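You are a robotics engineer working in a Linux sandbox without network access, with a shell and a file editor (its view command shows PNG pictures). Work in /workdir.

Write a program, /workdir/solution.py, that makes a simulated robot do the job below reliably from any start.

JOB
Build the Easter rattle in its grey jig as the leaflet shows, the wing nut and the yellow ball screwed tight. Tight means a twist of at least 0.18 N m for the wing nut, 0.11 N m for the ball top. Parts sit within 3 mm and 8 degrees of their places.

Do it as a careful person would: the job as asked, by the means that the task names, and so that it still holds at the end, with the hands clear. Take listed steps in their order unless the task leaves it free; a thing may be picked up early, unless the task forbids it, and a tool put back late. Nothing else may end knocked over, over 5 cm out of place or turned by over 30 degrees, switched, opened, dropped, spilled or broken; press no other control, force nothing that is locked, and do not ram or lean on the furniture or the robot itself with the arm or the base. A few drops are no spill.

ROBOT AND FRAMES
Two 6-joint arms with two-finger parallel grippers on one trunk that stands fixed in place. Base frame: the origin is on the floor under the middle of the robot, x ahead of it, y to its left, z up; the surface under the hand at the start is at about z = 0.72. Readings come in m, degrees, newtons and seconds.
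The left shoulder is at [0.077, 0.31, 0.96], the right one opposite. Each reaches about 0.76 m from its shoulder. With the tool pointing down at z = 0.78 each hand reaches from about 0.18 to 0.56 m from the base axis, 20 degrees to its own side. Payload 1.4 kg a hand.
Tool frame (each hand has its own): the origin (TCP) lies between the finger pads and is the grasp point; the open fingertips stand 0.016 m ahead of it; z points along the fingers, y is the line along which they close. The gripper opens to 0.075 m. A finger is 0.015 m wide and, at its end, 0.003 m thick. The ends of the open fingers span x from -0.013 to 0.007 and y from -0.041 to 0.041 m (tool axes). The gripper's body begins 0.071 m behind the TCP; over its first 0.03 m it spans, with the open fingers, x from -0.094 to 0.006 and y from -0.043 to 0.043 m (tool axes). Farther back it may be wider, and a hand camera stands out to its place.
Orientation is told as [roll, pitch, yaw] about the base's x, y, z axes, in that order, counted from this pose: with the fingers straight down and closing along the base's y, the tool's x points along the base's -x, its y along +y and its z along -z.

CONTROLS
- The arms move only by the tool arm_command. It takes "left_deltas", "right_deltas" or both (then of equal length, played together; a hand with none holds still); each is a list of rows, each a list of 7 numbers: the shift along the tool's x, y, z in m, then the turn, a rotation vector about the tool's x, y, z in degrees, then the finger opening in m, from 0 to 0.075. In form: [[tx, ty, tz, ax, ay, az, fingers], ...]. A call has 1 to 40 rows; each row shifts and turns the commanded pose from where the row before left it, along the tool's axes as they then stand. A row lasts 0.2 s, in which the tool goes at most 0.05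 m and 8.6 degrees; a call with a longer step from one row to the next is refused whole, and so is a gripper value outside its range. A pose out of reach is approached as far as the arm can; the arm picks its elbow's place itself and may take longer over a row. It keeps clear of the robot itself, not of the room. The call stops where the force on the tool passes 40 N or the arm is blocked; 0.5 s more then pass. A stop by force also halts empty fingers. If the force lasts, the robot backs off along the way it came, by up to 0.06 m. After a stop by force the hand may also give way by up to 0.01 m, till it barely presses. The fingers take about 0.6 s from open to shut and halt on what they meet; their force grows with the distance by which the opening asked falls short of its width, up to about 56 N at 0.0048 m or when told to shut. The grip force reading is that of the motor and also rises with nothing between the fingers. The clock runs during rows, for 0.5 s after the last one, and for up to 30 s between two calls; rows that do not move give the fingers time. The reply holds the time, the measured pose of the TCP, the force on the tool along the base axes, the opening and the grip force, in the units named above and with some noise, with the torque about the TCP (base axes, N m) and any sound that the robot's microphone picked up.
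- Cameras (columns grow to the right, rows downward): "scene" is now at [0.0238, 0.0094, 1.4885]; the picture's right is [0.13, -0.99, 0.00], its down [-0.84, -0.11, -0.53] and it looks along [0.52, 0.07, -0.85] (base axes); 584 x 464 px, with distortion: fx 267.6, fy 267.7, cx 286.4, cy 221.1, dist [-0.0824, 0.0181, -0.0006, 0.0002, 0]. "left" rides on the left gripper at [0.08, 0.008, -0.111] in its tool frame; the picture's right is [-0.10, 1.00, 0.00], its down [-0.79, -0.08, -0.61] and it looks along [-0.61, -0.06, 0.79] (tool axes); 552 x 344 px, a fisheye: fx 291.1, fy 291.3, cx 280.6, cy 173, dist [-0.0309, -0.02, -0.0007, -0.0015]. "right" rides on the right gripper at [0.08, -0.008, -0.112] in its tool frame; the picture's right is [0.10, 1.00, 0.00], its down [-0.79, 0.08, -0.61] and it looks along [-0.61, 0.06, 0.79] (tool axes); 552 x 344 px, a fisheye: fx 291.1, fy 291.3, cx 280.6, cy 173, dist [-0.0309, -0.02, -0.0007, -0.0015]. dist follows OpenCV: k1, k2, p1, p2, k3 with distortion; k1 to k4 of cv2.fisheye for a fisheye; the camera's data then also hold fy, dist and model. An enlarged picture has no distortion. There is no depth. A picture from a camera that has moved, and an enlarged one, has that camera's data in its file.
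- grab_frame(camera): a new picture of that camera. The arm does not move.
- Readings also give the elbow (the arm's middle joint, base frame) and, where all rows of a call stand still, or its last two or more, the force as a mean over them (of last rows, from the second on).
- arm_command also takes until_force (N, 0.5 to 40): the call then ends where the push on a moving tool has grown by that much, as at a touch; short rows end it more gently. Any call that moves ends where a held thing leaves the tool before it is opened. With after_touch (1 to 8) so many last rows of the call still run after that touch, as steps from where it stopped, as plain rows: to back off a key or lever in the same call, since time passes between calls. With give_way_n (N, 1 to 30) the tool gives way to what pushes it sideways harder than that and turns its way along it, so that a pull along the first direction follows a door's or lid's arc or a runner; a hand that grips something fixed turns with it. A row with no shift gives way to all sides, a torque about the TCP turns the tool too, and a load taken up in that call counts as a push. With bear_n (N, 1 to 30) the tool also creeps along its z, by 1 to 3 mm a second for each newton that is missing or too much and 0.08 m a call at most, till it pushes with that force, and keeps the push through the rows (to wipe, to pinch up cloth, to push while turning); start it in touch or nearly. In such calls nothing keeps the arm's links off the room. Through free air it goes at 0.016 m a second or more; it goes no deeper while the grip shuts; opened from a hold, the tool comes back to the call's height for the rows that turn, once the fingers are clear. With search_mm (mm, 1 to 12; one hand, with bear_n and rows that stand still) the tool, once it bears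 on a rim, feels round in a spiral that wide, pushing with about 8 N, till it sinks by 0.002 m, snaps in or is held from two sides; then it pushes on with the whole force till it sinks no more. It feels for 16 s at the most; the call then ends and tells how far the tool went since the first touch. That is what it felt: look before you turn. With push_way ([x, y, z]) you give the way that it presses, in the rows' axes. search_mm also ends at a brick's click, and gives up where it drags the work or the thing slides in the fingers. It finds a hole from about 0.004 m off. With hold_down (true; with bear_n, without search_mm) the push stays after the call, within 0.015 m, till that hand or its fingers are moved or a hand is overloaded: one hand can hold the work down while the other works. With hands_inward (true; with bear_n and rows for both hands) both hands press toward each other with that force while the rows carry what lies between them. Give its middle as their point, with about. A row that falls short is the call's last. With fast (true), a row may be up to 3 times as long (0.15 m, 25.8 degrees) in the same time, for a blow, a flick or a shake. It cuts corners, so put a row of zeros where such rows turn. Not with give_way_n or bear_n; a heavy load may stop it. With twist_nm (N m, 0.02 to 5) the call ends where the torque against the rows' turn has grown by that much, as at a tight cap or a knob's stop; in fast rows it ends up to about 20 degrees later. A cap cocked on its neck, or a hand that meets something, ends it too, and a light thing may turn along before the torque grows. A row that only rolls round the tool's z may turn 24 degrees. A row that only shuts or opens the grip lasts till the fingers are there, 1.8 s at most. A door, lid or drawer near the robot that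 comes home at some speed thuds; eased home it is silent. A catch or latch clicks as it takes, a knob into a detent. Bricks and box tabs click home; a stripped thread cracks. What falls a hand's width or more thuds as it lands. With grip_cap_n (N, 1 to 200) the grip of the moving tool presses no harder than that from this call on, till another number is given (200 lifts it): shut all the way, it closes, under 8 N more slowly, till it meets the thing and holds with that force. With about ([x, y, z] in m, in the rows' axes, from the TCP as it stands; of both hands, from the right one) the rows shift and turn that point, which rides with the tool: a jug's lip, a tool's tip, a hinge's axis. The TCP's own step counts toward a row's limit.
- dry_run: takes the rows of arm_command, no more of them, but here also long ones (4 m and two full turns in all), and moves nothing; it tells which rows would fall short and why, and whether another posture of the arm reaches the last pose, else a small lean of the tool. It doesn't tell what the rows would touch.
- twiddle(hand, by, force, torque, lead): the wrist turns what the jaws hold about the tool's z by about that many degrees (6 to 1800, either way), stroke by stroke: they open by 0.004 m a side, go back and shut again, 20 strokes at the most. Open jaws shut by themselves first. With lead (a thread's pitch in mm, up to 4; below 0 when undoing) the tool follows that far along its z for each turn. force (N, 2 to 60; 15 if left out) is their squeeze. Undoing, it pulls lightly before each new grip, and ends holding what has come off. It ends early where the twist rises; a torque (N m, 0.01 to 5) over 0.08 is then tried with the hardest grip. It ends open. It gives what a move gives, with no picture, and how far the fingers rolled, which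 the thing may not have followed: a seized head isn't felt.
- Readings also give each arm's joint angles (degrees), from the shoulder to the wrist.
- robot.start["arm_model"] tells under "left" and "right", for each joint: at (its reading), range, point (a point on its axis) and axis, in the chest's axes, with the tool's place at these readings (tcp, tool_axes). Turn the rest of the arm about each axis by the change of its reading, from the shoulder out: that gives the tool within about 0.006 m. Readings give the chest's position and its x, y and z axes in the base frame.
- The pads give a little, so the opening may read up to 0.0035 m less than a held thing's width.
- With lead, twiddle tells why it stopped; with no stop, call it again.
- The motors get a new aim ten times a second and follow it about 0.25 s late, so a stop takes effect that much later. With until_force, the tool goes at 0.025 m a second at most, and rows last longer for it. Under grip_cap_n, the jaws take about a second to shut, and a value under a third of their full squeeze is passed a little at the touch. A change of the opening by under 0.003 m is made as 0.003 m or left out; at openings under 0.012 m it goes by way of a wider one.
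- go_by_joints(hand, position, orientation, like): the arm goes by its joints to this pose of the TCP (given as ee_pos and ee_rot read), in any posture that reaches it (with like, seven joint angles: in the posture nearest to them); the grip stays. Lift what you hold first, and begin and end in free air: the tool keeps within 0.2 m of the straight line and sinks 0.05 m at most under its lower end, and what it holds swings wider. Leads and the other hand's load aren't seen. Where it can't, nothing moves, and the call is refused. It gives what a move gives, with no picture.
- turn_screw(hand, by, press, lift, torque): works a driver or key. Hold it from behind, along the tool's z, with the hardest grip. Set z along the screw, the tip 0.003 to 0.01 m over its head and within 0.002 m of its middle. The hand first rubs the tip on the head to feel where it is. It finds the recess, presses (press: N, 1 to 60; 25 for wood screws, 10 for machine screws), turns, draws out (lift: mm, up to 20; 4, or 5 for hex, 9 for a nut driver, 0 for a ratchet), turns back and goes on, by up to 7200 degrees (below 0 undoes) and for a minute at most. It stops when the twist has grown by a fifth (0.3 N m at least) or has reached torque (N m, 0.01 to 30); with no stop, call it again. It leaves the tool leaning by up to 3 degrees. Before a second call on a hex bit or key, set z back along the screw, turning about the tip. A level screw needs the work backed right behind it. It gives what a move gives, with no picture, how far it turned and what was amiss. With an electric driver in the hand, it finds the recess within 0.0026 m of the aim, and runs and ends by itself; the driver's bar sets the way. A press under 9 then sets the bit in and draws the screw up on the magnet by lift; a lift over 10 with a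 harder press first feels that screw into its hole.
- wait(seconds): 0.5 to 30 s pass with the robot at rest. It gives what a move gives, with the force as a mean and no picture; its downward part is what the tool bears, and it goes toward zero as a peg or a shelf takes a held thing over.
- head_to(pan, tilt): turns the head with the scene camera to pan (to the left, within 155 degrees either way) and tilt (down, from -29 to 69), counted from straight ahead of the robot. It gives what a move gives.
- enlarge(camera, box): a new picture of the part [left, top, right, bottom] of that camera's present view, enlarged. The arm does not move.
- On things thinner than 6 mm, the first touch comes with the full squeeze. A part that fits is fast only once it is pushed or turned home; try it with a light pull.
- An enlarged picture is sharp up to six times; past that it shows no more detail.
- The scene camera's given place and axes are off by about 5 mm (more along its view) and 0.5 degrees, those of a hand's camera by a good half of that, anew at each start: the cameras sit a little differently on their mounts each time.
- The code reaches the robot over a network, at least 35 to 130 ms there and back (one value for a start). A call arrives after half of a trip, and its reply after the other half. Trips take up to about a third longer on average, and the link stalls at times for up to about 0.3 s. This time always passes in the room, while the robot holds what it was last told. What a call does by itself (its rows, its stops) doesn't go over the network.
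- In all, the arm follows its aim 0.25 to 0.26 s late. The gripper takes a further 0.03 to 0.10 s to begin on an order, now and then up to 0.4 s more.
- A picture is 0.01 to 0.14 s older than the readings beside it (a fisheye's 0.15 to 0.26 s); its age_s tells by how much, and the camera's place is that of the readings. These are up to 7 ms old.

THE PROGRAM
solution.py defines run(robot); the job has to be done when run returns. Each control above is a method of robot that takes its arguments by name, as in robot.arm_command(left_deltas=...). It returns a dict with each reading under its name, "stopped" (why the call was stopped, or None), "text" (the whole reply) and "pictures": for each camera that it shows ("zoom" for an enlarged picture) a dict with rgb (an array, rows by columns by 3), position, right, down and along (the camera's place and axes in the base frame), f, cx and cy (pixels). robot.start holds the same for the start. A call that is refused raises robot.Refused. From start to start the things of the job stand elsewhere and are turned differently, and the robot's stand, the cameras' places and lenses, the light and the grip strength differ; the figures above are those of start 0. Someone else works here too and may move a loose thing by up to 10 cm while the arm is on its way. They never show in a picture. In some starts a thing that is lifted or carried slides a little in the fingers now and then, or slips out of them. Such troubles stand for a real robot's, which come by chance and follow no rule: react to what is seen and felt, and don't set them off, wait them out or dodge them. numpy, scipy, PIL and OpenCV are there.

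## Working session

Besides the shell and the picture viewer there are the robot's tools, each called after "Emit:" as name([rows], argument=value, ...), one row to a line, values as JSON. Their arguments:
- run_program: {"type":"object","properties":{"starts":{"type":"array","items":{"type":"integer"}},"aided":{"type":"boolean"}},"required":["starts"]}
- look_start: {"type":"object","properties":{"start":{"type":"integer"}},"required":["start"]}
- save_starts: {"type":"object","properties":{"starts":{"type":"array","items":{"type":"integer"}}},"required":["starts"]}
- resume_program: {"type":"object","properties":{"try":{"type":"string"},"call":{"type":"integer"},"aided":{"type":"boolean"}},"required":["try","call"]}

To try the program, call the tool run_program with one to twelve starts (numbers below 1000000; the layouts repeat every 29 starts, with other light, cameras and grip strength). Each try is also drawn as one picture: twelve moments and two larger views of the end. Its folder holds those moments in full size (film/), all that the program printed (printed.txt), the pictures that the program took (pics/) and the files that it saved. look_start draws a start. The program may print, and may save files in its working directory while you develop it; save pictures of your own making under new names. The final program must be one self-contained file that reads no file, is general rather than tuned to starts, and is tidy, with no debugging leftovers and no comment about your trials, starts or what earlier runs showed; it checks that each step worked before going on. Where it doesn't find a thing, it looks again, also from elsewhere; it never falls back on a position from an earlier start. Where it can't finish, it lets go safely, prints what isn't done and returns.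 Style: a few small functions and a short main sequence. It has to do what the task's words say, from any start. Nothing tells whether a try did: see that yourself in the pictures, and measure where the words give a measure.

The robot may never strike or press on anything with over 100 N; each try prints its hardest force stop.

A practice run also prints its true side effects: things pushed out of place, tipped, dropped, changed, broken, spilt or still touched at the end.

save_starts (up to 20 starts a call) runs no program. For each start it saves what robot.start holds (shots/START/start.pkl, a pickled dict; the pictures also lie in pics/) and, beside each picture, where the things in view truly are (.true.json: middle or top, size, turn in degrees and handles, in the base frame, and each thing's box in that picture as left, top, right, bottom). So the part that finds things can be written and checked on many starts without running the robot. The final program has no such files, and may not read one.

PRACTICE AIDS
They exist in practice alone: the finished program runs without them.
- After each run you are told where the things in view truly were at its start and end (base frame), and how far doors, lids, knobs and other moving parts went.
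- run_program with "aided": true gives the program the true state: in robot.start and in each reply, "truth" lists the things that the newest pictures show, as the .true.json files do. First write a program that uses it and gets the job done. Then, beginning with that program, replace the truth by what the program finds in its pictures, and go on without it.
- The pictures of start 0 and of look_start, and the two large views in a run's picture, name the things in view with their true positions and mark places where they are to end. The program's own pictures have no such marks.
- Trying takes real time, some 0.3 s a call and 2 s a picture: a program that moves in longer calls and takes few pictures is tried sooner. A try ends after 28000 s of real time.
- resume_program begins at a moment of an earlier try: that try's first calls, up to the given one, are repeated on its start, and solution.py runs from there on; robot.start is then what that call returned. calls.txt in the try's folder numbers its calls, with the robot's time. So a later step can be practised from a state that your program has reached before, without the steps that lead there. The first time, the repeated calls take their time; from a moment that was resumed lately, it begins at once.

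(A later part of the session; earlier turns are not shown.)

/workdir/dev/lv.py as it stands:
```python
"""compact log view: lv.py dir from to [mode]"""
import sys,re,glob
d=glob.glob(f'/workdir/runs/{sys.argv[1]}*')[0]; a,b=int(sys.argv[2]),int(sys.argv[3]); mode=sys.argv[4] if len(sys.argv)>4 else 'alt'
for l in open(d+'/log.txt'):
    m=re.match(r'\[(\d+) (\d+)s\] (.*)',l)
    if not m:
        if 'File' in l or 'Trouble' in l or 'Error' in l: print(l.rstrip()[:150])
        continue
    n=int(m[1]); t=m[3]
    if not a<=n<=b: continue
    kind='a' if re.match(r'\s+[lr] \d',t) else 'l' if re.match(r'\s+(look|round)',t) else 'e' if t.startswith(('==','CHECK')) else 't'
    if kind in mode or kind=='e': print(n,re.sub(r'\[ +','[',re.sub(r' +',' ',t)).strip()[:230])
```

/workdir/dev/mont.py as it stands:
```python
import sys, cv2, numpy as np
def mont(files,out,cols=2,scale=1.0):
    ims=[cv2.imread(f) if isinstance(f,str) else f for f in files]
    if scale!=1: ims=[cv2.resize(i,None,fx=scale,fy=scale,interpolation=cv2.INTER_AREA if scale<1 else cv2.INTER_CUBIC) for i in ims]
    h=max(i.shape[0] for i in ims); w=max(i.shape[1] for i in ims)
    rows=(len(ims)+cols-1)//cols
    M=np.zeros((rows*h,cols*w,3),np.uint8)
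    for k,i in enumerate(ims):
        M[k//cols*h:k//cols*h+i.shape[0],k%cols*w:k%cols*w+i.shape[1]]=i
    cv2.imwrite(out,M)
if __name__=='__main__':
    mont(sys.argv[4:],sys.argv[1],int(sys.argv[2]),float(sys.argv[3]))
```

View /tmp/m.png

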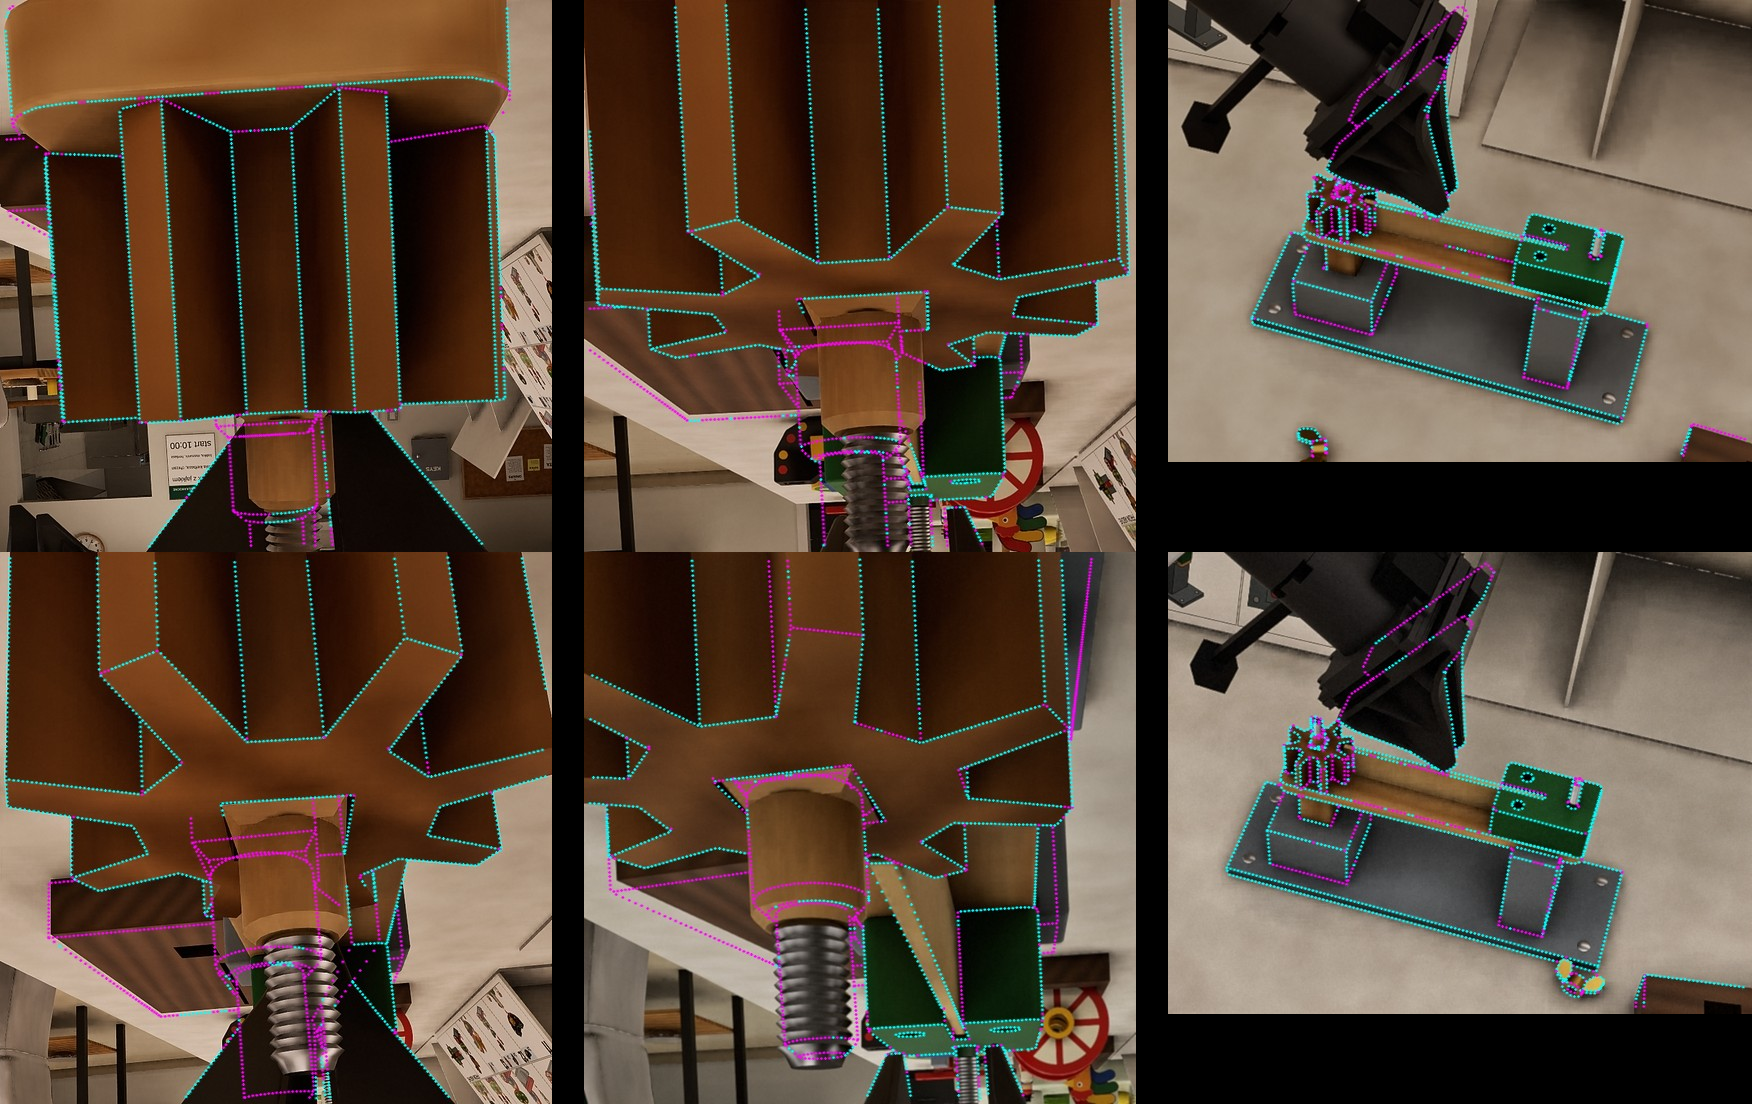

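```bash
cd /workdir/dev; python lv.py 028_start9 840 1000 t | cut -c1-110 | sed 's/thread painted//' | awk 'NR<16 || NR%3==0' ; python lv.py 028_start13 455 560 t | cut -c1-110 | sed 's/thread painted//'| head -30;  python lv.py 028_start10 520 700 t | cut -c1-110 | sed 's/thread painted//' | awk 'NR%2==0 || /inspect/'
```

```text
840 CHECKPOINT 840 picked
840 == thread_on left
850  22.9 2.4 26.0 0 [-1.9 0.9 22.9 -0.1 0.6 -0.1] [0. 0. 0. 0. 0. 0.]
853  23.7 1.6 26.0 1 [0. 1.6 23.7 0.2 -0.1 0.1] [1.2 -0.5 0. 0. -0.2 0. ]
856  27.7 2.1 26.0 2 [1.8 0.2 27.7 0.2 -0.2 0.1] [1.1 -1.5 0. 0. -0.2 0. ]
859  25.7 0.8 26.0 3 [0.5 -0.2 25.7 0.3 -0. 0.2] [0.1 -1.6 0. 0. -0.2 0. ]
862  19.7 1.4 21.7 0 [-0.9 0.4 19.7 0.2 0.3 0.2] [-0.2 -1.5 0. -0. -0.2 0. ]
865  20.0 1.5 21.7 1 [-1. 0.3 20. 0.2 0.3 0.2] [0.4 -1.7 0. -0. -0.2 0. ]
868  20.5 1.2 21.7 2 [-0.8 0.2 20.5 0.2 0.3 0.2] [1. -1.9 0. -0. -0.2 0. ]
871  20.7 1.3 21.7 3 [-0.9 0.2 20.7 0.1 0.3 0.2] [1.5 -2. 0. -0. -0.2 0. ]
874  19.0 1.0 16.7 0 [-0.6 0.2 19. 0.2 0.4 0.2] [2. -2.2 0. -0. -0.2 0. ]
877  14.6 0.8 14.7 0 [-0.3 0.5 14.6 0.2 0.7 0.1] [2.4 -2.3 0. -0. -0.3 0. ]
880  8.3 0.7 10.6 0 [0.2 0.6 8.3 0.6 0.3 -0.1] [2.6 -2.6 0. -0. -0.5 0. ]
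883  4.2 0.7 4.3 0 [0.3 0.5 4.2 0.2 0.3 -0.1] [2.5 -3. 0. -0.2 -0.6 0. ]
886  3.9 0.9 0.2 0 [0.1 0.8 3.9 -0.2 0.3 -0.2] [2.3 -3.3 0. -0.2 -0.6 0. ]
895  4.3 1.1 -3.8 2 [-0.2 0.9 4.3 -0.6 -0.2 -0.1] [2.3 -4. 0. 0. -0.6 0. ]
904  4.5 1.2 -5.6 5 [-0.1 1.1 4.5 -0.2 -0.3 0.1] [2.7 -4. 0. 0.3 -0.6 0. ]
913  5.3 1.1 3.1 0 [-0.2 1.1 5.3 0.1 0.1 -0. ] [0.5 -1.7 0. 0. 0. 0. ]
922  4.0 1.3 -1.9 1 [-0.3 1.2 4. -0.5 0.2 -0.1] [1. -3.6 0. 0.1 -0.1 0. ]
931  4.2 1.6 -4.9 4 [-0.7 1.4 4.2 -0.4 0.3 -0. ] [1.9 -4. 0. 0.4 -0.1 0. ]
940  4.9 1.6 2.1 0 [-0.8 1.4 4.9 -0.1 0.1 -0. ] [0.7 -1.1 0. 0. 0. 0. ]
949  4.4 1.3 -2.9 1 [-0.2 1.1 4.4 -0.1 0.3 0.1] [1.8 -3.2 0. 0. 0. 0. ]
958  4.4 1.3 -5.6 4 [-0.1 1.2 4.4 -0.3 0. 0.2] [2.2 -4. 0. 0. -0. 0. ]
967  5.1 1.2 0.9 0 [-0.3 1.1 5.1 0.1 -0.3 -0.1] [0.3 -1. 0. 0. 0. 0. ]
976  4.1 1.4 -3.1 2 [0.3 1.2 4.1 -0.1 -0.1 0.2] [0.5 -2.8 0. 0. 0. 0. ]
985  4.0 1.3 -5.8 5 [0.1 1.1 4. -0.3 -0.5 0.2] [0.3 -4. 0. 0. 0.2 0. ]
994  3.4 1.3 -0.3 0 [-0.2 1.3 3.4 -0.4 -0.5 -0. ] [0.7 -2. 0. 0.1 0.2 0. ]
998 CHECKPOINT 998 trouble
461 CHECKPOINT 461 picked
461 == thread_on right
471  23.5 2.5 26.0 0 [-0.2 -2. 23.5 0.3 0.4 -0.3] [0. 0. 0. 0. 0. 0.]
474  22.7 1.6 26.0 1 [-1.3 0.2 22.7 0.2 0.6 -0.2] [0.1 1.2 0. 0. -0.1 0. ]
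477  22.3 0.8 26.0 2 [-0.5 -0. 22.3 0.3 0.3 -0.2] [0.9 1.1 0. 0. -0.3 0. ]
480  19.2 0.4 18.3 0 [0.2 -0.1 19.2 0.3 -0.2 -0.1] [1.2 1.1 0. 0. -0.3 0. ]
483  18.1 2.1 15.2 0 [1.2 -0.3 18.1 3.8 2. 0.5] [1.1 1.1 0. 0. -0.3 0. ]
486  -19.2 17.2 13.2 0 [1.5 -7.2 -19.2 -18.8 9.7 -2. ] [0.4 1.3 0. -1.4 -1.3 -0.1]
491 inspect painted -12.8 49.3 [-4.9 19. 12.8 11.4 -14. 15.7]
491 CHECKPOINT 491 step
491 == plan painted
491 == pick right painted 1575
504 CHECKPOINT 504 picked
504 == thread_on right
514  26.6 1.1 26.0 0 [-1. -0.2 26.6 0.4 0.3 0. ] [0. 0. 0. 0. 0. 0.]
517  26.0 1.1 26.0 1 [-0.6 -0.8 26. 0.3 0.3 -0. ] [0.6 0.1 0. -0.1 -0. 0. ]
520  25.4 0.7 26.0 2 [-0.1 -0.5 25.4 0.2 0.2 -0.2] [1. 0.6 0. -0.1 -0. 0. ]
523  22.8 1.3 21.4 0 [1.1 -0.5 22.8 0.2 -0.1 -0. ] [1. 0.9 0. -0.1 -0. 0. ]
526  21.5 0.4 21.4 1 [0. -0.2 21.5 0.2 0.1 0.1] [0.3 1.2 0. -0.1 -0. 0. ]
529  20.8 0.6 17.5 0 [0.3 0.2 20.8 0.2 0.1 0.2] [0.3 1.3 0. -0.1 -0. 0. ]
532  20.5 0.7 15.5 0 [0.4 0.2 20.5 0.1 0.3 0.2] [0.1 1.2 0. -0.1 -0. 0. ]
535  18.9 0.8 13.5 0 [0.6 0.1 18.9 -1. 0.4 0.1] [-0.1 1.1 0. -0.1 -0. 0. ]
538  15.9 1.9 11.5 0 [1.3 -0.6 15.9 -2.9 1.1 -0.2] [-0.5 1. 0. 0.4 -0.1 0. ]
541  6.6 1.6 9.5 0 [1.3 0.6 6.6 0.3 -0.6 -0.1] [-1.3 1.4 0. 1.4 -0.6 0. ]
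544  3.2 2.2 2.6 0 [1.8 0.7 3.2 0.9 -1.1 0.2] [-2. 1.1 0. 1.4 -0.4 0. ]
547  3.2 2.6 -0.8 0 [2. 0.6 3.2 0.8 -1.1 0.3] [-3.1 0.7 0. 1.1 0.1 0. ]
550  3.2 3.0 -2.8 0 [2.4 0. 3.2 0.7 -1. 0.3] [-4. 0.3 0. 0.7 0.6 -0. ]
553  3.3 3.3 -3.8 1 [3.1 0.2 3.3 0.4 -0.8 0.1] [-4. 0.3 0. 0.5 1. -0. ]
556  4.0 3.3 -4.8 2 [2.6 0.5 4. 0.5 -0.6 0.5] [-4. 0.1 0. 0.4 1.3 -0. ]
559  3.6 4.2 -5.8 3 [3.7 0.6 3.6 0.7 -0.4 0.3] [-4. -0.2 0. 0.3 1.4 -0.2]
532  24.6 0.8 26.0 1 [0.3 -0.2 24.6 0.2 0.2 0.3] [1.2 -0.1 0. 0. -0.2 0. ]
538  23.2 2.4 20.6 1 [1.7 -1.1 23.2 -0.4 -0.6 -0.2] [-0.4 1.1 0. 0.1 -0.1 0. ]
544  23.6 1.1 18.6 0 [0.3 -0.6 23.6 -0.5 -0.3 -0.3] [-1.7 2. 0. 0.2 0.1 0. ]
550  24.4 0.1 18.6 2 [-0. 0. 24.4 -0.4 -0.3 0. ] [-2.1 2.7 0. 0.6 0.2 0. ]
556  24.8 1.7 16.6 4 [0.5 -1.1 24.8 -0.5 -0.3 -0.4] [-2.3 3.3 0. 0.9 0.5 0. ]
562  13.9 3.1 11.7 0 [-1.1 2.5 13.9 0.6 0.3 0.3] [-1.5 2.1 0. 0.8 0.4 0.1]
568  8.7 1.5 6.9 0 [-0. 1.4 8.7 0.6 0.2 0.1] [0. -0.4 0. 0.3 0.3 0.1]
574  4.8 1.3 1.3 0 [-0.1 1.1 4.8 0.3 0.1 0.2] [0.1 -2.2 0. -0. 0.3 0.1]
580  4.2 1.2 -2.7 0 [-0.5 1.1 4.2 0.2 0.2 0. ] [0.3 -3.6 0. -0. 0.3 0.1]
586  3.1 1.7 -4.7 2 [0.2 1.3 3.1 -0.4 0.3 0.4] [0.6 -4. 0. 0. -0.1 0.1]
592  3.4 1.5 -6.7 4 [-0.5 1.4 3.4 -0.5 0.2 0. ] [0.6 -4. 0. 0.2 -0.1 0. ]
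598  6.8 2.2 11.4 0 [-0.9 1.8 6.8 -0.5 0.6 -0.2] [0. -0. 0. 0. -0. 0.]
604  4.0 1.6 -0.1 0 [-0.4 1.6 4. -0.1 0.2 -0. ] [0.9 -2. 0. 0.1 -0.2 0. ]
610  3.6 1.6 -3.1 1 [-0.2 1.5 3.6 -0.2 0.6 0.1] [1.3 -4. 0. 0.1 -0.2 0. ]
616  3.1 1.6 -5.1 3 [-0.2 1.5 3.1 -0.4 0.1 0.1] [1.5 -4. 0. 0.1 -0.4 0. ]
624 inspect painted 3.7 2.4 [0.6 -1.6 -3.7 0.4 -1.2 0.6]
624 == plan painted
641 CHECKPOINT 641 picked
651  20.3 1.3 26.0 0 [-0.9 -0.6 20.3 -0.4 0.6 0.1] [0. 0. 0. 0. 0. 0.]
657  20.7 1.0 26.0 2 [-0. -0.9 20.7 -0.4 0.4 -0. ] [1.2 1. 0. 0.2 -0.4 0. ]
663  17.0 1.3 16.8 0 [1.1 -0.1 17. -1. -0.4 -0.1] [1.3 2.1 0. 0.3 -0.6 0. ]
669  6.8 1.9 12.0 1 [-0.2 1.5 6.8 -0.7 -0.1 0.4] [-0.6 2.3 0. 0.9 -0.3 0. ]
675  3.8 2.5 0.0 0 [1. 1.9 3.8 0.7 -0.9 0.2] [-0.9 0.2 0. 0.8 0.2 -0.1]
681  2.3 2.2 -4.0 0 [1. 1.7 2.3 0.7 -0.7 0.2] [-2.1 -2.1 0. 0.4 0.7 -0.1]
687  1.4 1.5 -6.0 2 [0.5 1.1 1.4 0.9 -0.4 0.2] [-3.2 -3.9 0. -0.2 1. -0.1]
695 inspect painted 0.6 1.7 [0.2 -1.6 -0.6 -0.1 -0.1 -0.1]
695 CHECKPOINT 695 done painted
695 == pick left nut 815
```

```bash
cd /workdir/dev; python lv.py 028_start9 881 890 al | cut -c1-180;  python lv.py 028_start13 478 492 al | cut -c1-180; D=../runs/028_start9/ov; E=../runs/028_start13/ov; python mont.py /tmp/m.png 3 1 $D/0885.jpg $D/0886.jpg $E/0479.jpg $E/0482.jpg $E/0483.jpg $E/0486.jpg
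```

```text
881 l 1 at [513.8 0.7 850.1] lead [2.4 -2.6 0.2 -0.5 -0.9 -0. ] F [4.9 -1.3 2.2] M [-11. -2. -10.] w38.8 g56
882 look f278 painted 0.61 0.0/0.5; plain 0.64 0.8/1.1; cog 0.78 0.8/0.4; handle 0.40 0.4/0.1
883 lookH f1433 jig 0.78 0.0/0.0; plain 0.91 0.5/0.5; block 0.93 0.3/0.1; cog 0.55 0.5/0.2; handle 0.54 0.5/0.1; painted 0.80 0.2/0.3
884 l 1 at [513.7 0.9 849.5] lead [2. -3.6 -3. -0.3 -0.9 0. ] F [3.7 -0.9 2.3] M [-15. -3. -8.] w38.8 g56
885 look f278 painted 0.62 0.1/0.6; plain 0.64 0.6/0.5; cog 0.80 0.2/0.2; handle 0.59 0.4/0.1
886 lookH f1448 jig 0.77 0.0/0.0; plain 0.92 0.2/0.6; block 0.89 0.2/0.1; cog 0.51 0.3/0.1; handle 0.53 0.1/0.2; painted 0.82 0.3/0.3
887 l 1 at [513.8 0.8 849.4] lead [1.9 -4.6 -5. 0. -0.8 0. ] F [2.1 0.6 2.5] M [-16. 2. -15.] w38.8 g56
888 look f282 painted 0.63 0.0/0.5; plain 0.63 0.4/0.5; cog 0.82 0.0/0.2; handle 0.64 0.2/0.1
889 lookH f1448 jig 0.78 0.0/0.0; plain 0.92 0.2/0.6; block 0.92 0.1/0.1; cog 0.44 0.3/0.1; handle 0.60 0.2/0.1; painted 0.82 0.3/0.3
890 l 30 at [514. 1. 849.3] lead [1.8 -5. -6. -0.3 -0.7 -0. ] F [0. 2.5 1.7] M [-11. 4. -16.] w38.8 g56
478 r 1 at [507.2 -296.8 865.5] lead [1.5 0.6 -0.6 -0.2 -0.2 0.1] F [-4.4 1.1 0.5] M [-3. 6. -1.] w38.7 g51
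479 look f423 painted 0.67 0.1/0.2; plain 0.86 0.7/0.3; block 0.82 0.4/0.1
480 lookH f1250 jig 0.74 0.0/0.0; plain 0.96 0.3/0.1; block 0.86 0.2/0.1; cog 0.45 0.1/0.1; painted 0.71 0.2/0.3
481 r 1 at [508.5 -296.9 865.1] lead [0.1 0.8 -3.3 -0.2 0.2 0.2] F [-0.6 -0.4 0.8] M [-1. 6. -3.] w38.7 g51
482 look f423 painted* 0.81(0.67) 6.3/0.5; plain 0.89 0.4/0.3; block 0.82 0.2/0.2
483 lookH f1241 jig 0.75 0.0/0.0; plain 0.94 0.3/0.2; block 0.90 0.1/0.1; cog 0.39 0.1/0.1; painted* 0.74(0.53) 6.0/4.9
484 r 1 at [508.2 -295.3 859. ] lead [-0.9 0.6 1.9 -0.1 -0.2 0.1] F [2.2 -0.4 -1.8] M [4. 2. 7.] w38.7 g51
485 look f415 painted* 0.68(0.52) 32.3/20.8; plain 0.66 0.9/0.5; block 0.77 0.9/0.6; cog! 0.12 0.4/0.3; handle! 0.25 1.7/0.1
486 lookH f1308 jig 0.74 0.0/0.1; plain 0.94 0.4/0.3; block 0.93 0.6/0.1; cog! 0.21 0.7/0.3; handle! 0.22 0.2/0.2; painted 0.34 0.7/0.1
487 r 1 at [508.9 -295.6 859.3] lead [-0.2 -0.3 -1.2 0. 0.1 -0.1] F [0.9 -0.6 0.9] M [6. 5. 7.] w38.7 g51
488 r 0 at [509. -295.9 859.5] lead [-0.3 0. -1.3 0.1 0.2 0. ] F [-0.1 -0.6 0.6] M [2. 1. -1.] w51.9 g0
489 r 2 at [508.3 -294.8 885.6] lead [0.7 -1.1 3.8 -0.1 -0.4 -0. ] F [-4.7 0.2 -0.9] M [2. -15. 2.] w51.9 g0
490 look f471 plain 0.45 2.1/1.3; block 0.57 1.0/2.4; cog! 0.17 0.6/0.2; handle! 0.25 1.5/0.1; painted! 0.27 2.0/7.3
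491 lookH f1296 jig 0.75 0.1/0.0; plain 0.91 0.3/0.4; block 0.89 0.3/0.3; cog! 0.19 0.5/0.4; handle 0.37 0.3/0.1; painted* 0.53(0.31) 12.5/16.2
491 CHECKPOINT 491 step
491 == plan painted
491 == pick right painted 1575
492 r 2 at [508.4 -296.2 907. ] lead [0.1 0.3 3.8 0. -0.3 0.1] F [0.1 0.3 -1. ] M [-1. -4. -6.] w63.9 g0
```

View /tmp/m.png

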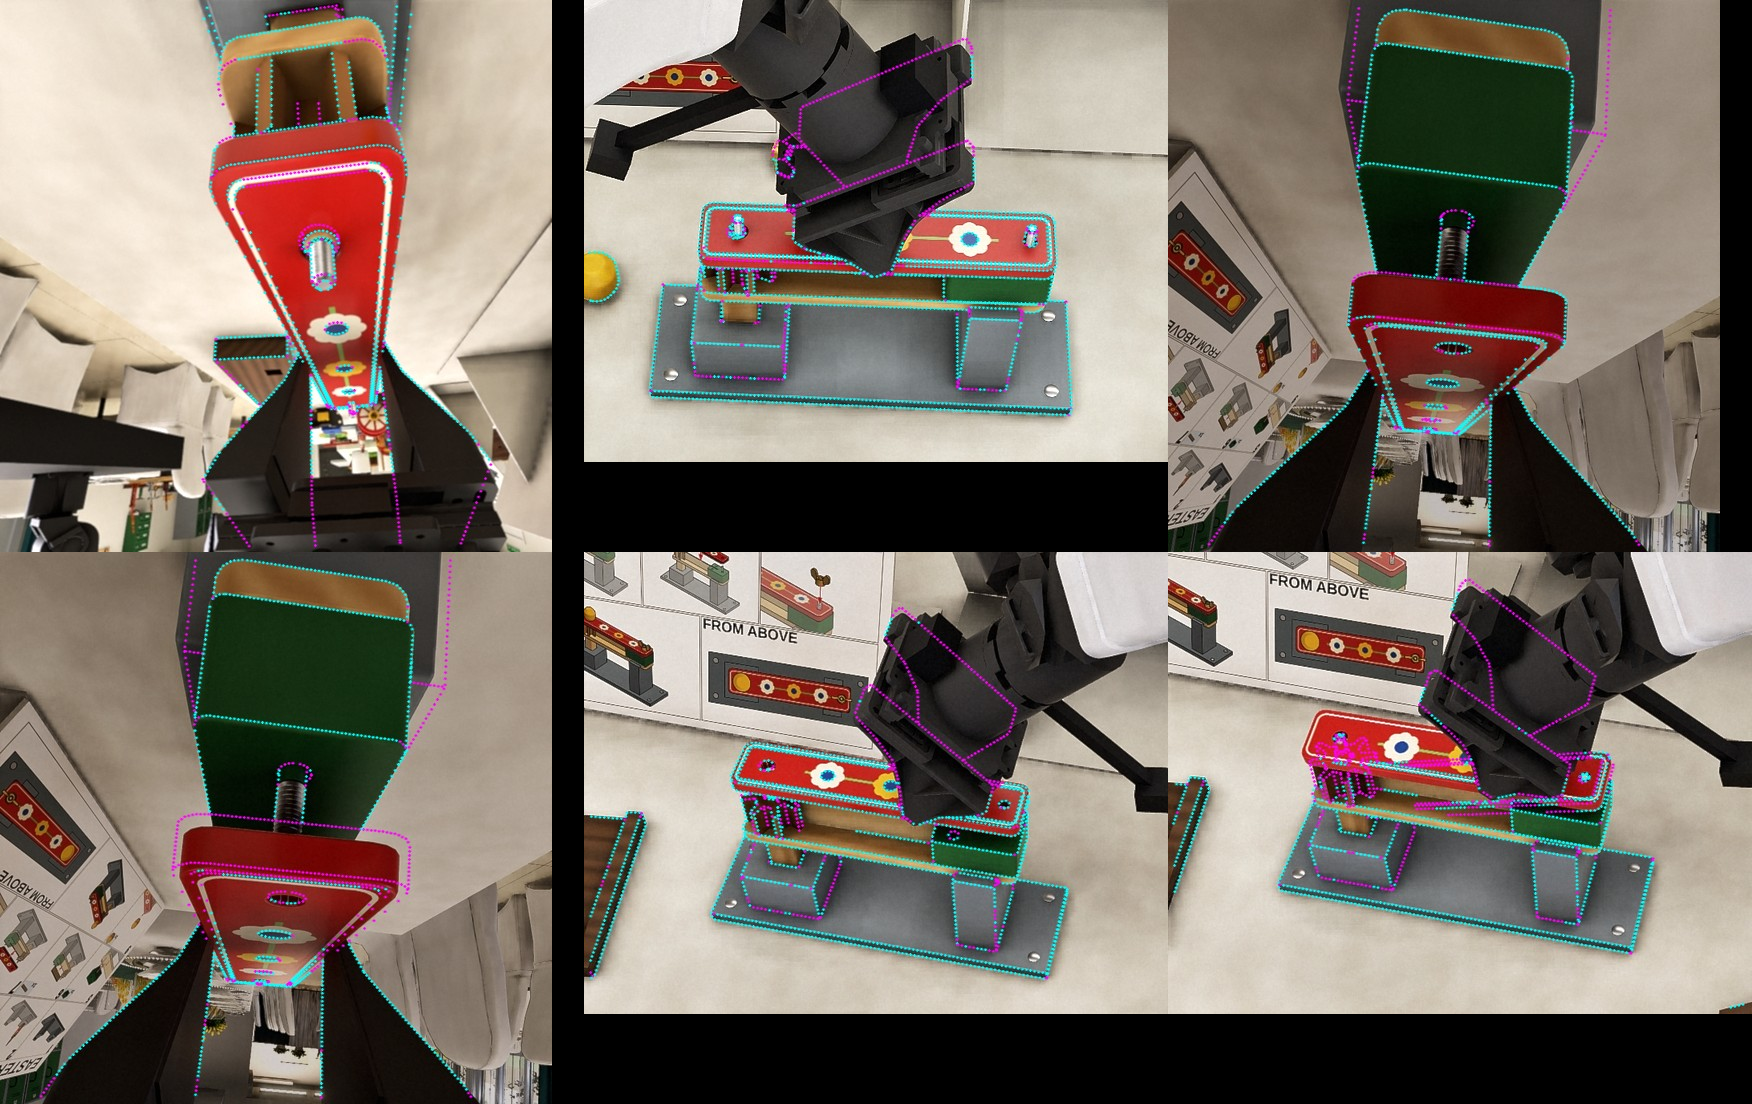

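```bash
cd /workdir/dev; ls ../runs/028_start2 ../runs/028_start2/pics | head -30; python lv.py 028_start2 105 190 t | cut -c1-110 | sed 's/thread plain//' ; python lv.py 028_start4 150 190 t | cut -c1-110 | sed 's/thread plain//';  python lv.py 028_start1 135 300 t | cut -c1-110 | sed 's/thread plain//' | awk 'NR%3==0'
```

```text
../runs/028_start2:
calls.txt
ck
film
film.png
lk
log.txt
ov
pics
printed.txt
solution.py

../runs/028_start2/pics:
000_left.json
000_left.png
000_right.json
000_right.png
000_scene.json
000_scene.png
009_zoom.json
009_zoom.png
010_zoom.json
010_zoom.png
011_zoom.json
011_zoom.png
012_zoom.json
012_zoom.png
013_zoom.json
013_zoom.png
014_zoom.json
105 inspect handle 1.1 0.5 [0.1 -0.4 -1.1 0. -0.1 0.5]
105 CHECKPOINT 105 step
105 CHECKPOINT 105 done handle
105 == plan plain
105 == pick left plain 1127
121 CHECKPOINT 121 picked
121 == thread_on left
131  54.7 2.5 58.0 0 [-0.6 2.2 54.7 0.3 0.6 0.1] [0. 0. 0. 0. 0. 0.]
134  55.0 1.9 58.0 1 [-0.6 1.6 55. 0.2 0.6 0. ] [0.4 -1.3 0. -0. -0.2 0. ]
137  54.1 1.1 58.0 2 [-0.5 0.9 54.1 0.3 0.1 -0. ] [0.7 -2.3 0. -0. -0.4 0. ]
140  54.8 1.2 58.0 3 [-1.1 0.1 54.8 0.3 0.2 -0.1] [1. -2.8 0. -0.1 -0.4 0. ]
143  50.4 1.5 50.8 0 [0.9 -1.1 50.4 0.2 -0.1 -0. ] [1.6 -2.9 0. -0.1 -0.4 0. ]
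146  45.9 1.6 46.4 0 [1. -1.2 45.9 0.2 -0.1 -0. ] [1.1 -2.2 0. -0.1 -0.4 0. ]
149  38.0 1.3 41.9 0 [-1.1 -0.4 38. 0.4 0.2 -0.1] [0.5 -1.5 0. -0.1 -0.4 0. ]
152  35.5 2.5 34.0 0 [1.4 -1.6 35.5 0. -0.4 -0.1] [1.1 -1.3 0. -0.2 -0.4 0. ]
155  29.3 0.7 31.5 0 [-0.3 0.2 29.3 0.6 0.1 -0.2] [0.3 -0.3 0. -0.2 -0.3 0. ]
158  20.2 1.6 25.3 0 [-0.9 1.1 20.2 0.6 0.1 -0.1] [0.5 -0.4 0. -0.4 -0.3 0. ]
161  15.0 0.7 16.2 0 [-0.4 0.3 15. 0.1 -0.3 -0.1] [1. -1.1 0. -0.6 -0.3 0. ]
164  11.8 0.6 11.0 0 [-0.3 0.4 11.8 0.3 -0.3 -0. ] [1.2 -1.3 0. -0.6 -0.3 0. ]
167  8.1 0.8 7.8 0 [-0.2 0.7 8.1 -0.1 -0.2 0. ] [1.4 -1.5 0. -0.6 -0.3 0. ]
170  6.8 1.0 4.1 0 [-0.1 1. 6.8 0.1 -0.2 0. ] [1.5 -1.9 0. -0.6 -0.3 0. ]
173  6.5 1.2 2.1 0 [0.2 0.9 6.5 0.1 -0.2 0.2] [1.6 -2.5 0. -0.6 -0.3 0. ]
176  5.0 1.7 0.1 0 [0.5 1.3 5. 0.1 0.2 0.3] [1.5 -3.1 0. -0.6 -0.3 0. ]
179  4.3 2.0 -1.9 0 [0.9 1.4 4.3 0.2 0.2 0.4] [1.2 -3.9 0. -0.6 -0.3 -0. ]
182  -0.9 1.7 -2.9 1 [0.2 1.5 -0.9 0.1 0.3 0.2] [0.6 -4. 0. -0.6 -0.3 -0.1]
187 inspect plain -1.1 1.6 [-0.2 -1.2 1.1 -0.4 -0.4 -0.4]
187 CHECKPOINT 187 step
187 CHECKPOINT 187 done plain
187 == plan cog
187 == pick left cog 544
151  32.9 0.6 32.5 0 [0. 0.5 32.9 -0.1 -0.2 0. ] [1.1 -0.3 0. -0.4 -0.3 -0. ]
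154  30.3 0.6 28.9 0 [0.3 0.4 30.3 -0.2 -0.3 0. ] [1.1 -0.5 0. -0.4 -0.3 -0. ]
157  26.3 0.7 26.3 0 [0.3 0.5 26.3 -0. -0.2 0.1] [0.9 -0.8 0. -0.4 -0.3 -0. ]
160  22.7 0.6 22.3 0 [0.3 0.4 22.7 -0. -0.1 0.1] [0.7 -1.1 0. -0.4 -0.3 -0. ]
163  19.0 1.0 18.7 0 [0.5 0.7 19. -0.1 -0.2 0.1] [0.5 -1.3 0. -0.4 -0.3 -0. ]
166  14.6 1.1 15.0 0 [0.6 0.8 14.6 -0.1 -0.2 0.1] [0.2 -1.7 0. -0.4 -0.3 -0. ]
169  11.1 0.7 10.6 0 [0.3 0.4 11.1 -0.2 -0.1 0.1] [-0.2 -2.2 0. -0.4 -0.3 -0. ]
172  7.6 0.9 7.1 0 [0.4 0.6 7.6 -0.1 -0. 0.2] [-0.3 -2.5 0. -0.4 -0.3 -0. ]
175  4.5 1.8 3.6 0 [0.5 1.4 4.5 0.1 -0.1 0.3] [-0.6 -2.8 0. -0.4 -0.3 -0. ]
178  1.1 1.7 0.5 0 [0.2 1.3 1.1 0.2 -0.3 0.4] [-0.8 -3.7 0. -0.4 -0.3 -0. ]
181  -0.6 2.1 -2.9 0 [0.3 1.7 -0.6 0.2 -0.4 0.3] [-1. -4. 0. -0.4 -0.3 -0.1]
186 inspect plain -0.9 1.8 [-0.4 -1.2 0.9 -0.4 -0.4 -0.5]
186 CHECKPOINT 186 step
186 CHECKPOINT 186 done plain
186 == plan cog
186 == pick left cog 402
145  56.4 1.6 58.0 0 [-1.2 -0.2 56.4 0.3 0.2 -0.3] [0. 0. 0. 0. 0. 0.]
154  54.1 1.4 53.4 0 [0.9 -0.9 54.1 0.2 -0. -0. ] [1.7 0.6 0. -0. 0. 0. ]
163  39.8 0.7 41.3 0 [0.4 -0.3 39.8 0.2 -0.2 -0.1] [1.6 0.6 0. -0.1 -0.1 0. ]
172  34.0 26.1 27.1 0 [-4.5 -24.3 34. -3.4 1.3 -0.9] [4. 4. 0. 1.4 0.2 0.6]
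181  32.9 25.5 24.1 3 [-2.4 -24.3 32.9 -3.2 -0. -0.4] [4. 4. 0. 1.4 -0.4 1.2]
190  37.7 26.1 40.0 0 [-4.4 -23.9 37.7 -3.7 0.3 -1.6] [0. 0. 0. 0. -0. 0.]
199  38.2 25.3 30.7 1 [-1.5 -23.8 38.2 -3.8 0.1 -0.4] [4. 4. 0. 1.4 -0.1 1.3]
208  37.4 25.2 27.8 4 [-0.5 -24. 37.4 -3.6 -0.2 -0.1] [4. 4. 0. 1.4 -0.1 1.4]
217  40.9 25.1 38.2 0 [-2.5 -23.6 40.9 -3.4 0.1 -1.1] [1.9 4. 0. 1.4 -0.2 0.7]
226  41.4 24.9 33.2 1 [-0.8 -23.6 41.4 -3.7 -0. -0.4] [4. 4. 0. 1.4 -0.2 1.4]
235  40.4 24.9 30.6 4 [-0.5 -23.6 40.4 -3.3 -0.4 -0.3] [4. 4. 0. 1.4 -0.1 1.4]
244  46.8 25.0 41.8 0 [-2.8 -23.2 46.8 -3.9 0.1 -1.3] [2.3 4. 0. 1.4 0. 0.8]
253  46.1 24.7 37.8 2 [-0.5 -23.4 46.1 -3.5 0.2 -0.4] [4. 4. 0. 1.4 0. 1.4]
262  45.3 24.7 35.7 5 [-0.3 -23.3 45.3 -3.5 -0.3 -0.5] [4. 4. 0. 1.4 0.1 1.4]
271  56.7 22.9 53.3 2 [-1. -21.6 56.7 -3.4 0.3 -0.6] [3.6 4. 0. 1.4 0. 1.4]
280  56.6 22.7 51.3 1 [-0.1 -21.6 56.6 -3.2 0.3 -0.2] [4. 4. 0. 1.4 -0.2 1.4]
289  56.4 22.7 49.3 0 [0.1 -21.6 56.4 -3.2 0.2 -0.1] [4. 4. 0. 1.4 -0.2 1.4]
293 CHECKPOINT 293 trouble
293 == set_down left
```

```bash
cd /workdir/dev; python lv.py 028_start1 163 173 al | cut -c1-180; D=../runs/028_start1/ov; E=../runs/028_start2/ov; python mont.py /tmp/m.png 3 1 $D/0165.jpg $D/0168.jpg $D/0171.jpg $D/0172.jpg $E/0186.jpg $E/0187.jpg;  python lv.py 028_start2 187 300 lt | grep -v ' look f' | cut -c1-130 | awk 'NR%3==0'
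```

```text
163 lookH f1248 jig 0.82 0.0/0.0; handle 0.57 0.2/0.1; plain 0.33 0.5/0.3
164 l 1 at [512.1 144.2 856.9] lead [1.1 1.3 -0.5 -0.2 -0.1 0.2] F [0.5 -0.6 0.1] M [5. 4. 2.] w38.8 g52
165 look f399 plain 0.42 0.0/0.2; handle! 0.22 5.1/1.9
166 lookH f1260 jig 0.81 0.0/0.0; handle 0.49 0.1/0.2; plain* 0.44(0.36) 43.2/2.2
167 l 1 at [509.7 168.2 849.3] lead [3.1 23. -1.3 3. -0.2 1.5] F [1.8 -5.7 -0.3] M [11. 7. 3.] w38.8 g52
168 look f418 plain* 0.49(0.36) 8.9/1.8; jig 0.55 3.7/1.3; handle 0.51 1.9/0.9
169 lookH f1247 jig 0.82 0.0/0.0; handle 0.37 1.1/0.3; plain* 0.75(0.63) 2.8/1.4
170 l 1 at [508.5 170.7 848.3] lead [5.9 27.9 0.1 5.2 -1. 1.8] F [-3.1 -4. -1.7] M [-13. 6. -1.] w38.8 g52
171 look f414 plain* 0.51(0.41) 2.7/1.0; jig 0.65 0.4/0.2; handle 0.52 0.4/0.3
172 lookH f1259 jig 0.81 0.0/0.0; handle 0.50 0.4/0.3; plain 0.68 1.9/0.7
173 l 30 at [510.6 172.4 848.7] lead [4.4 28.9 -2.2 5.3 -0.6 1.7] F [-2.9 -4.5 0. ] M [-7. 9. 5.] w38.8 g51
187 CHECKPOINT 187 step
187 == pick left cog 544
200 == thread_on left
210 lookH f1357 jig 0.74 0.0/0.0; plain 0.85 0.1/0.3; handle 0.38 0.2/0.1; cog 0.59 0.2/0.1
213 thread cog 51.1 0.5 49.0 1 [-0.4 -0.2 51.1 -0.3 -0.1 -0.2] [0.6 0.8 0. 0. 0. 0. ]
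219 lookH f1371 jig 0.76 0.0/0.0; plain 0.84 0.3/0.4; handle 0.34 0.2/0.1; cog 0.63 0.3/0.1
222 thread cog 44.2 0.4 45.0 1 [0.1 0.3 44.2 -0.2 0.2 -0.1] [0.2 0.9 0. 0. 0. 0. ]
228 lookH f1402 jig 0.75 0.1/0.0; plain 0.82 0.5/0.5; handle 0.44 0.4/0.1; cog 0.57 0.3/0.1
231 thread cog 32.9 1.1 33.4 0 [-0.7 0.7 32.9 -0.1 0.3 -0.2] [-0.4 0.6 0. 0. 0. 0. ]
237 lookH f1403 jig 0.74 0.0/0.0; plain 0.81 0.5/0.6; handle 0.50 0.2/0.4; cog 0.57 0.2/0.0
240 thread cog 24.7 1.5 24.4 0 [-1.3 0.7 24.7 -0. 0.3 0.1] [-0.2 0.1 0. 0. 0. 0. ]
246 lookH f1418 jig 0.73 0.1/0.0; plain 0.82 0.5/0.6; handle 0.54 0.5/0.1; cog 0.54 0.4/0.1
249 thread cog 18.7 0.3 16.4 0 [-0.1 -0.2 18.7 -0.3 0.2 0. ] [0.9 -0.2 0. 0. 0. 0. ]
255 lookH f1418 jig 0.73 0.1/0.0; plain 0.78 0.6/0.7; handle 0.38 0.3/0.2; cog 0.54 0.4/0.1
258 thread cog 13.4 0.4 10.4 0 [0.1 0.2 13.4 -0.3 0.3 0.1] [1.1 0.1 0. 0. 0. 0. ]
264 lookH f1450 jig 0.76 0.0/0.0; plain 0.78 0.7/0.8; handle 0.61 0.4/0.1; cog 0.50 0.4/0.1
267 thread cog 3.4 0.7 0.7 0 [-0.2 0.5 3.4 -0.1 0.3 -0.3] [1.2 -0.7 0. 0. 0. 0. ]
273 lookH f1450 jig 0.74 0.1/0.0; plain 0.77 0.6/0.8; handle 0.61 0.3/0.1; cog 0.51 0.3/0.1
278 inspect cog 1.1 1.4 [1.1 -0.4 -1.1 -0.1 -0.6 0.2]
278 == plan block
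294 CHECKPOINT 294 picked
```

View /tmp/m.png

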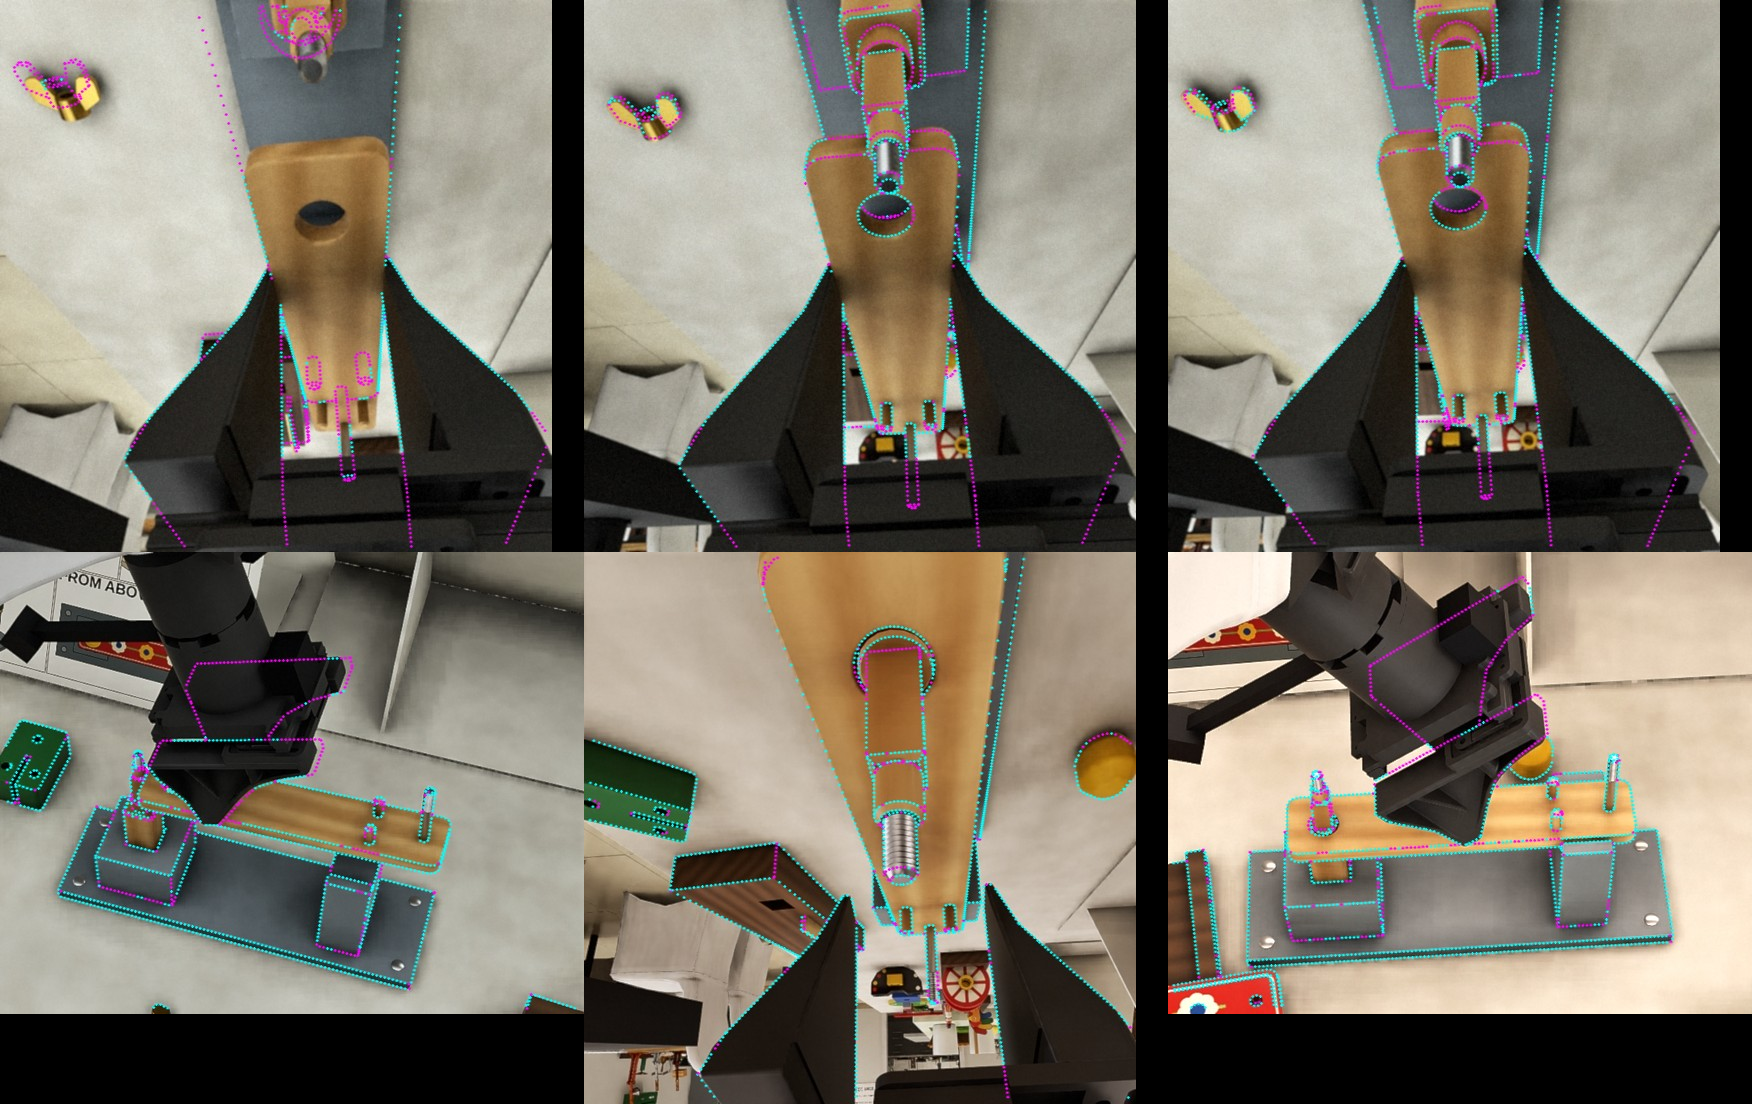

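```bash
cd /workdir/dev; python lv.py 028_start1 91 150 l | cut -c1-150; D=../runs/028_start1/ov; ls $D | sed -n '48,64p' | tr '\n' ' '
```

```text
91 lookH f1382 jig 0.78 0.0/0.0; handle 0.59 0.5/0.0
91 CHECKPOINT 91 step
91 CHECKPOINT 91 done handle
91 == plan plain
91 == pick left plain 3546
95 round fingers 0.57 0.1/0.1; plain 0.76 1.8/0.6
97 look f231 fingers 0.93 0.1/0.0; plain 0.75 0.6/0.8
99 look f226 fingers 0.90 0.1/0.0; plain 0.76 0.3/0.4
106 CHECKPOINT 106 picked
106 == set_down left
110 round plain 0.79 0.9/0.5; fingers 0.56 0.1/0.1; rest 0.89 1.7/0.5
112 look f223 plain 0.89 0.4/0.1
113 lookH f1444 jig 0.81 0.0/0.0; plain 0.79 1.8/0.4
119 CHECKPOINT 119 step
119 == plan plain
119 == pick left plain 1297
123 round fingers 0.62 0.1/0.1; plain 0.55 10.8/2.7; block 0.80 5.2/0.6; rest 0.89 2.0/0.4; jig 0.71 1.0/0.2
125 look f512 fingers 0.84 0.2/0.1; plain 0.52 4.2/1.6
127 look f442 fingers 0.74 0.1/0.0; plain 0.46 1.0/0.4
135 look f395 plain 0.36 2.5/1.1
135 CHECKPOINT 135 picked
135 == thread_on left
139 round fingers 0.53 0.1/0.1; plain 0.45 0.2/0.4
141 look f400 plain 0.40 0.2/0.2
142 lookH f1223 jig 0.81 0.0/0.0; handle 0.53 0.3/0.4; plain 0.36 4.9/1.1
144 look f401 plain 0.42 0.2/0.2
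145 lookH f1223 jig 0.82 0.1/0.0; handle 0.54 0.1/0.4; plain 0.32 0.3/0.2
147 look f401 plain 0.41 0.1/0.2
148 lookH f1223 jig 0.82 0.1/0.0; handle 0.55 0.0/0.3; plain 0.32 0.8/0.2
150 look f401 plain 0.41 0.1/0.1
0113.jpg 0123.jpg 0125.jpg 0127.jpg 0135.jpg 0139.jpg 0141.jpg 0142.jpg 0144.jpg 0145.jpg 0147.jpg 0148.jpg 0150.jpg 0151.jpg 0153.jpg 0154.jpg 0156.jpg 
```

```bash
cd /workdir/dev; D=../runs/028_start1/ov; python mont.py /tmp/m.png 3 1 $D/0113.jpg $D/0123.jpg $D/0125.jpg;  python lv.py 028_start1 113 124 a | cut -c1-180; grep -n -i -E "moved|someone|slid|slip" ../runs/028_start1/printed.txt | head
```

```text
114 l 1 at [566.8 421.9 766. ] lead [0.1 2.3 2.4 0.2 0. 0.2] F [-2.4 -0.5 -0.1] M [-7. 3. -2.] w4.6 g52
115 l 1 at [567. 422.6 766.1] lead [0. 3.2 2.3 0.2 0. 0.2] F [1.1 -0.4 -0.5] M [-5. -3. 6.] w4.6 g52
116 l 1 at [566.9 423.7 766.2] lead [0.1 3.2 3.1 0.2 0. 0.2] F [-0.3 -0.1 0.2] M [-3. -4. 3.] w4.6 g52
117 l 1 at [567. 422.4 766. ] lead [-0.2 1.3 -0.8 0.1 0. 0.1] F [-1.5 0.5 0.1] M [3. -3. -2.] w4.6 g52
118 l 0 at [567.3 422.3 765.9] lead [-0.5 1.4 -0.8 0.1 0.1 0.2] F [0.3 -0.4 -0.3] M [-1. -2. 1.] w17.9 g0
119 l 2 at [565.3 421.3 791.9] lead [1.9 1.1 4.1 -0. -0.6 -0. ] F [2.5 0.6 -0.4] M [2. 0. -5.] w17.9 g0
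119 CHECKPOINT 119 step
119 == plan plain
119 == pick left plain 1297
120 l 6 at [565.8 421.3 901.9] lead [-0.7 -0. -5.5 0. 0.7 0. ] F [-3.2 -0.9 -0.2] M [2. -2. -1.] w64.2 g0
121 l 17 at [490.9 383.9 905.2] lead [0.6 0.6 2. 0.2 -0.5 -0.1] F [2.6 0.9 0.9] M [0. 0. 5.] w64.2 g0
122 l 5 at [491.1 383.3 816.7] lead [0.4 1.3 -4. -0. 0.3 0.1] F [0.1 0.3 0.7] M [1. 1. 1.] w64.2 g0
124 l 3 at [501.8 385.5 776.7] lead [-1.7 0.8 -2.3 -0. 0.1 0.1] F [-0.3 0.3 1. ] M [1. -1. 1.] w52.1 g0
```

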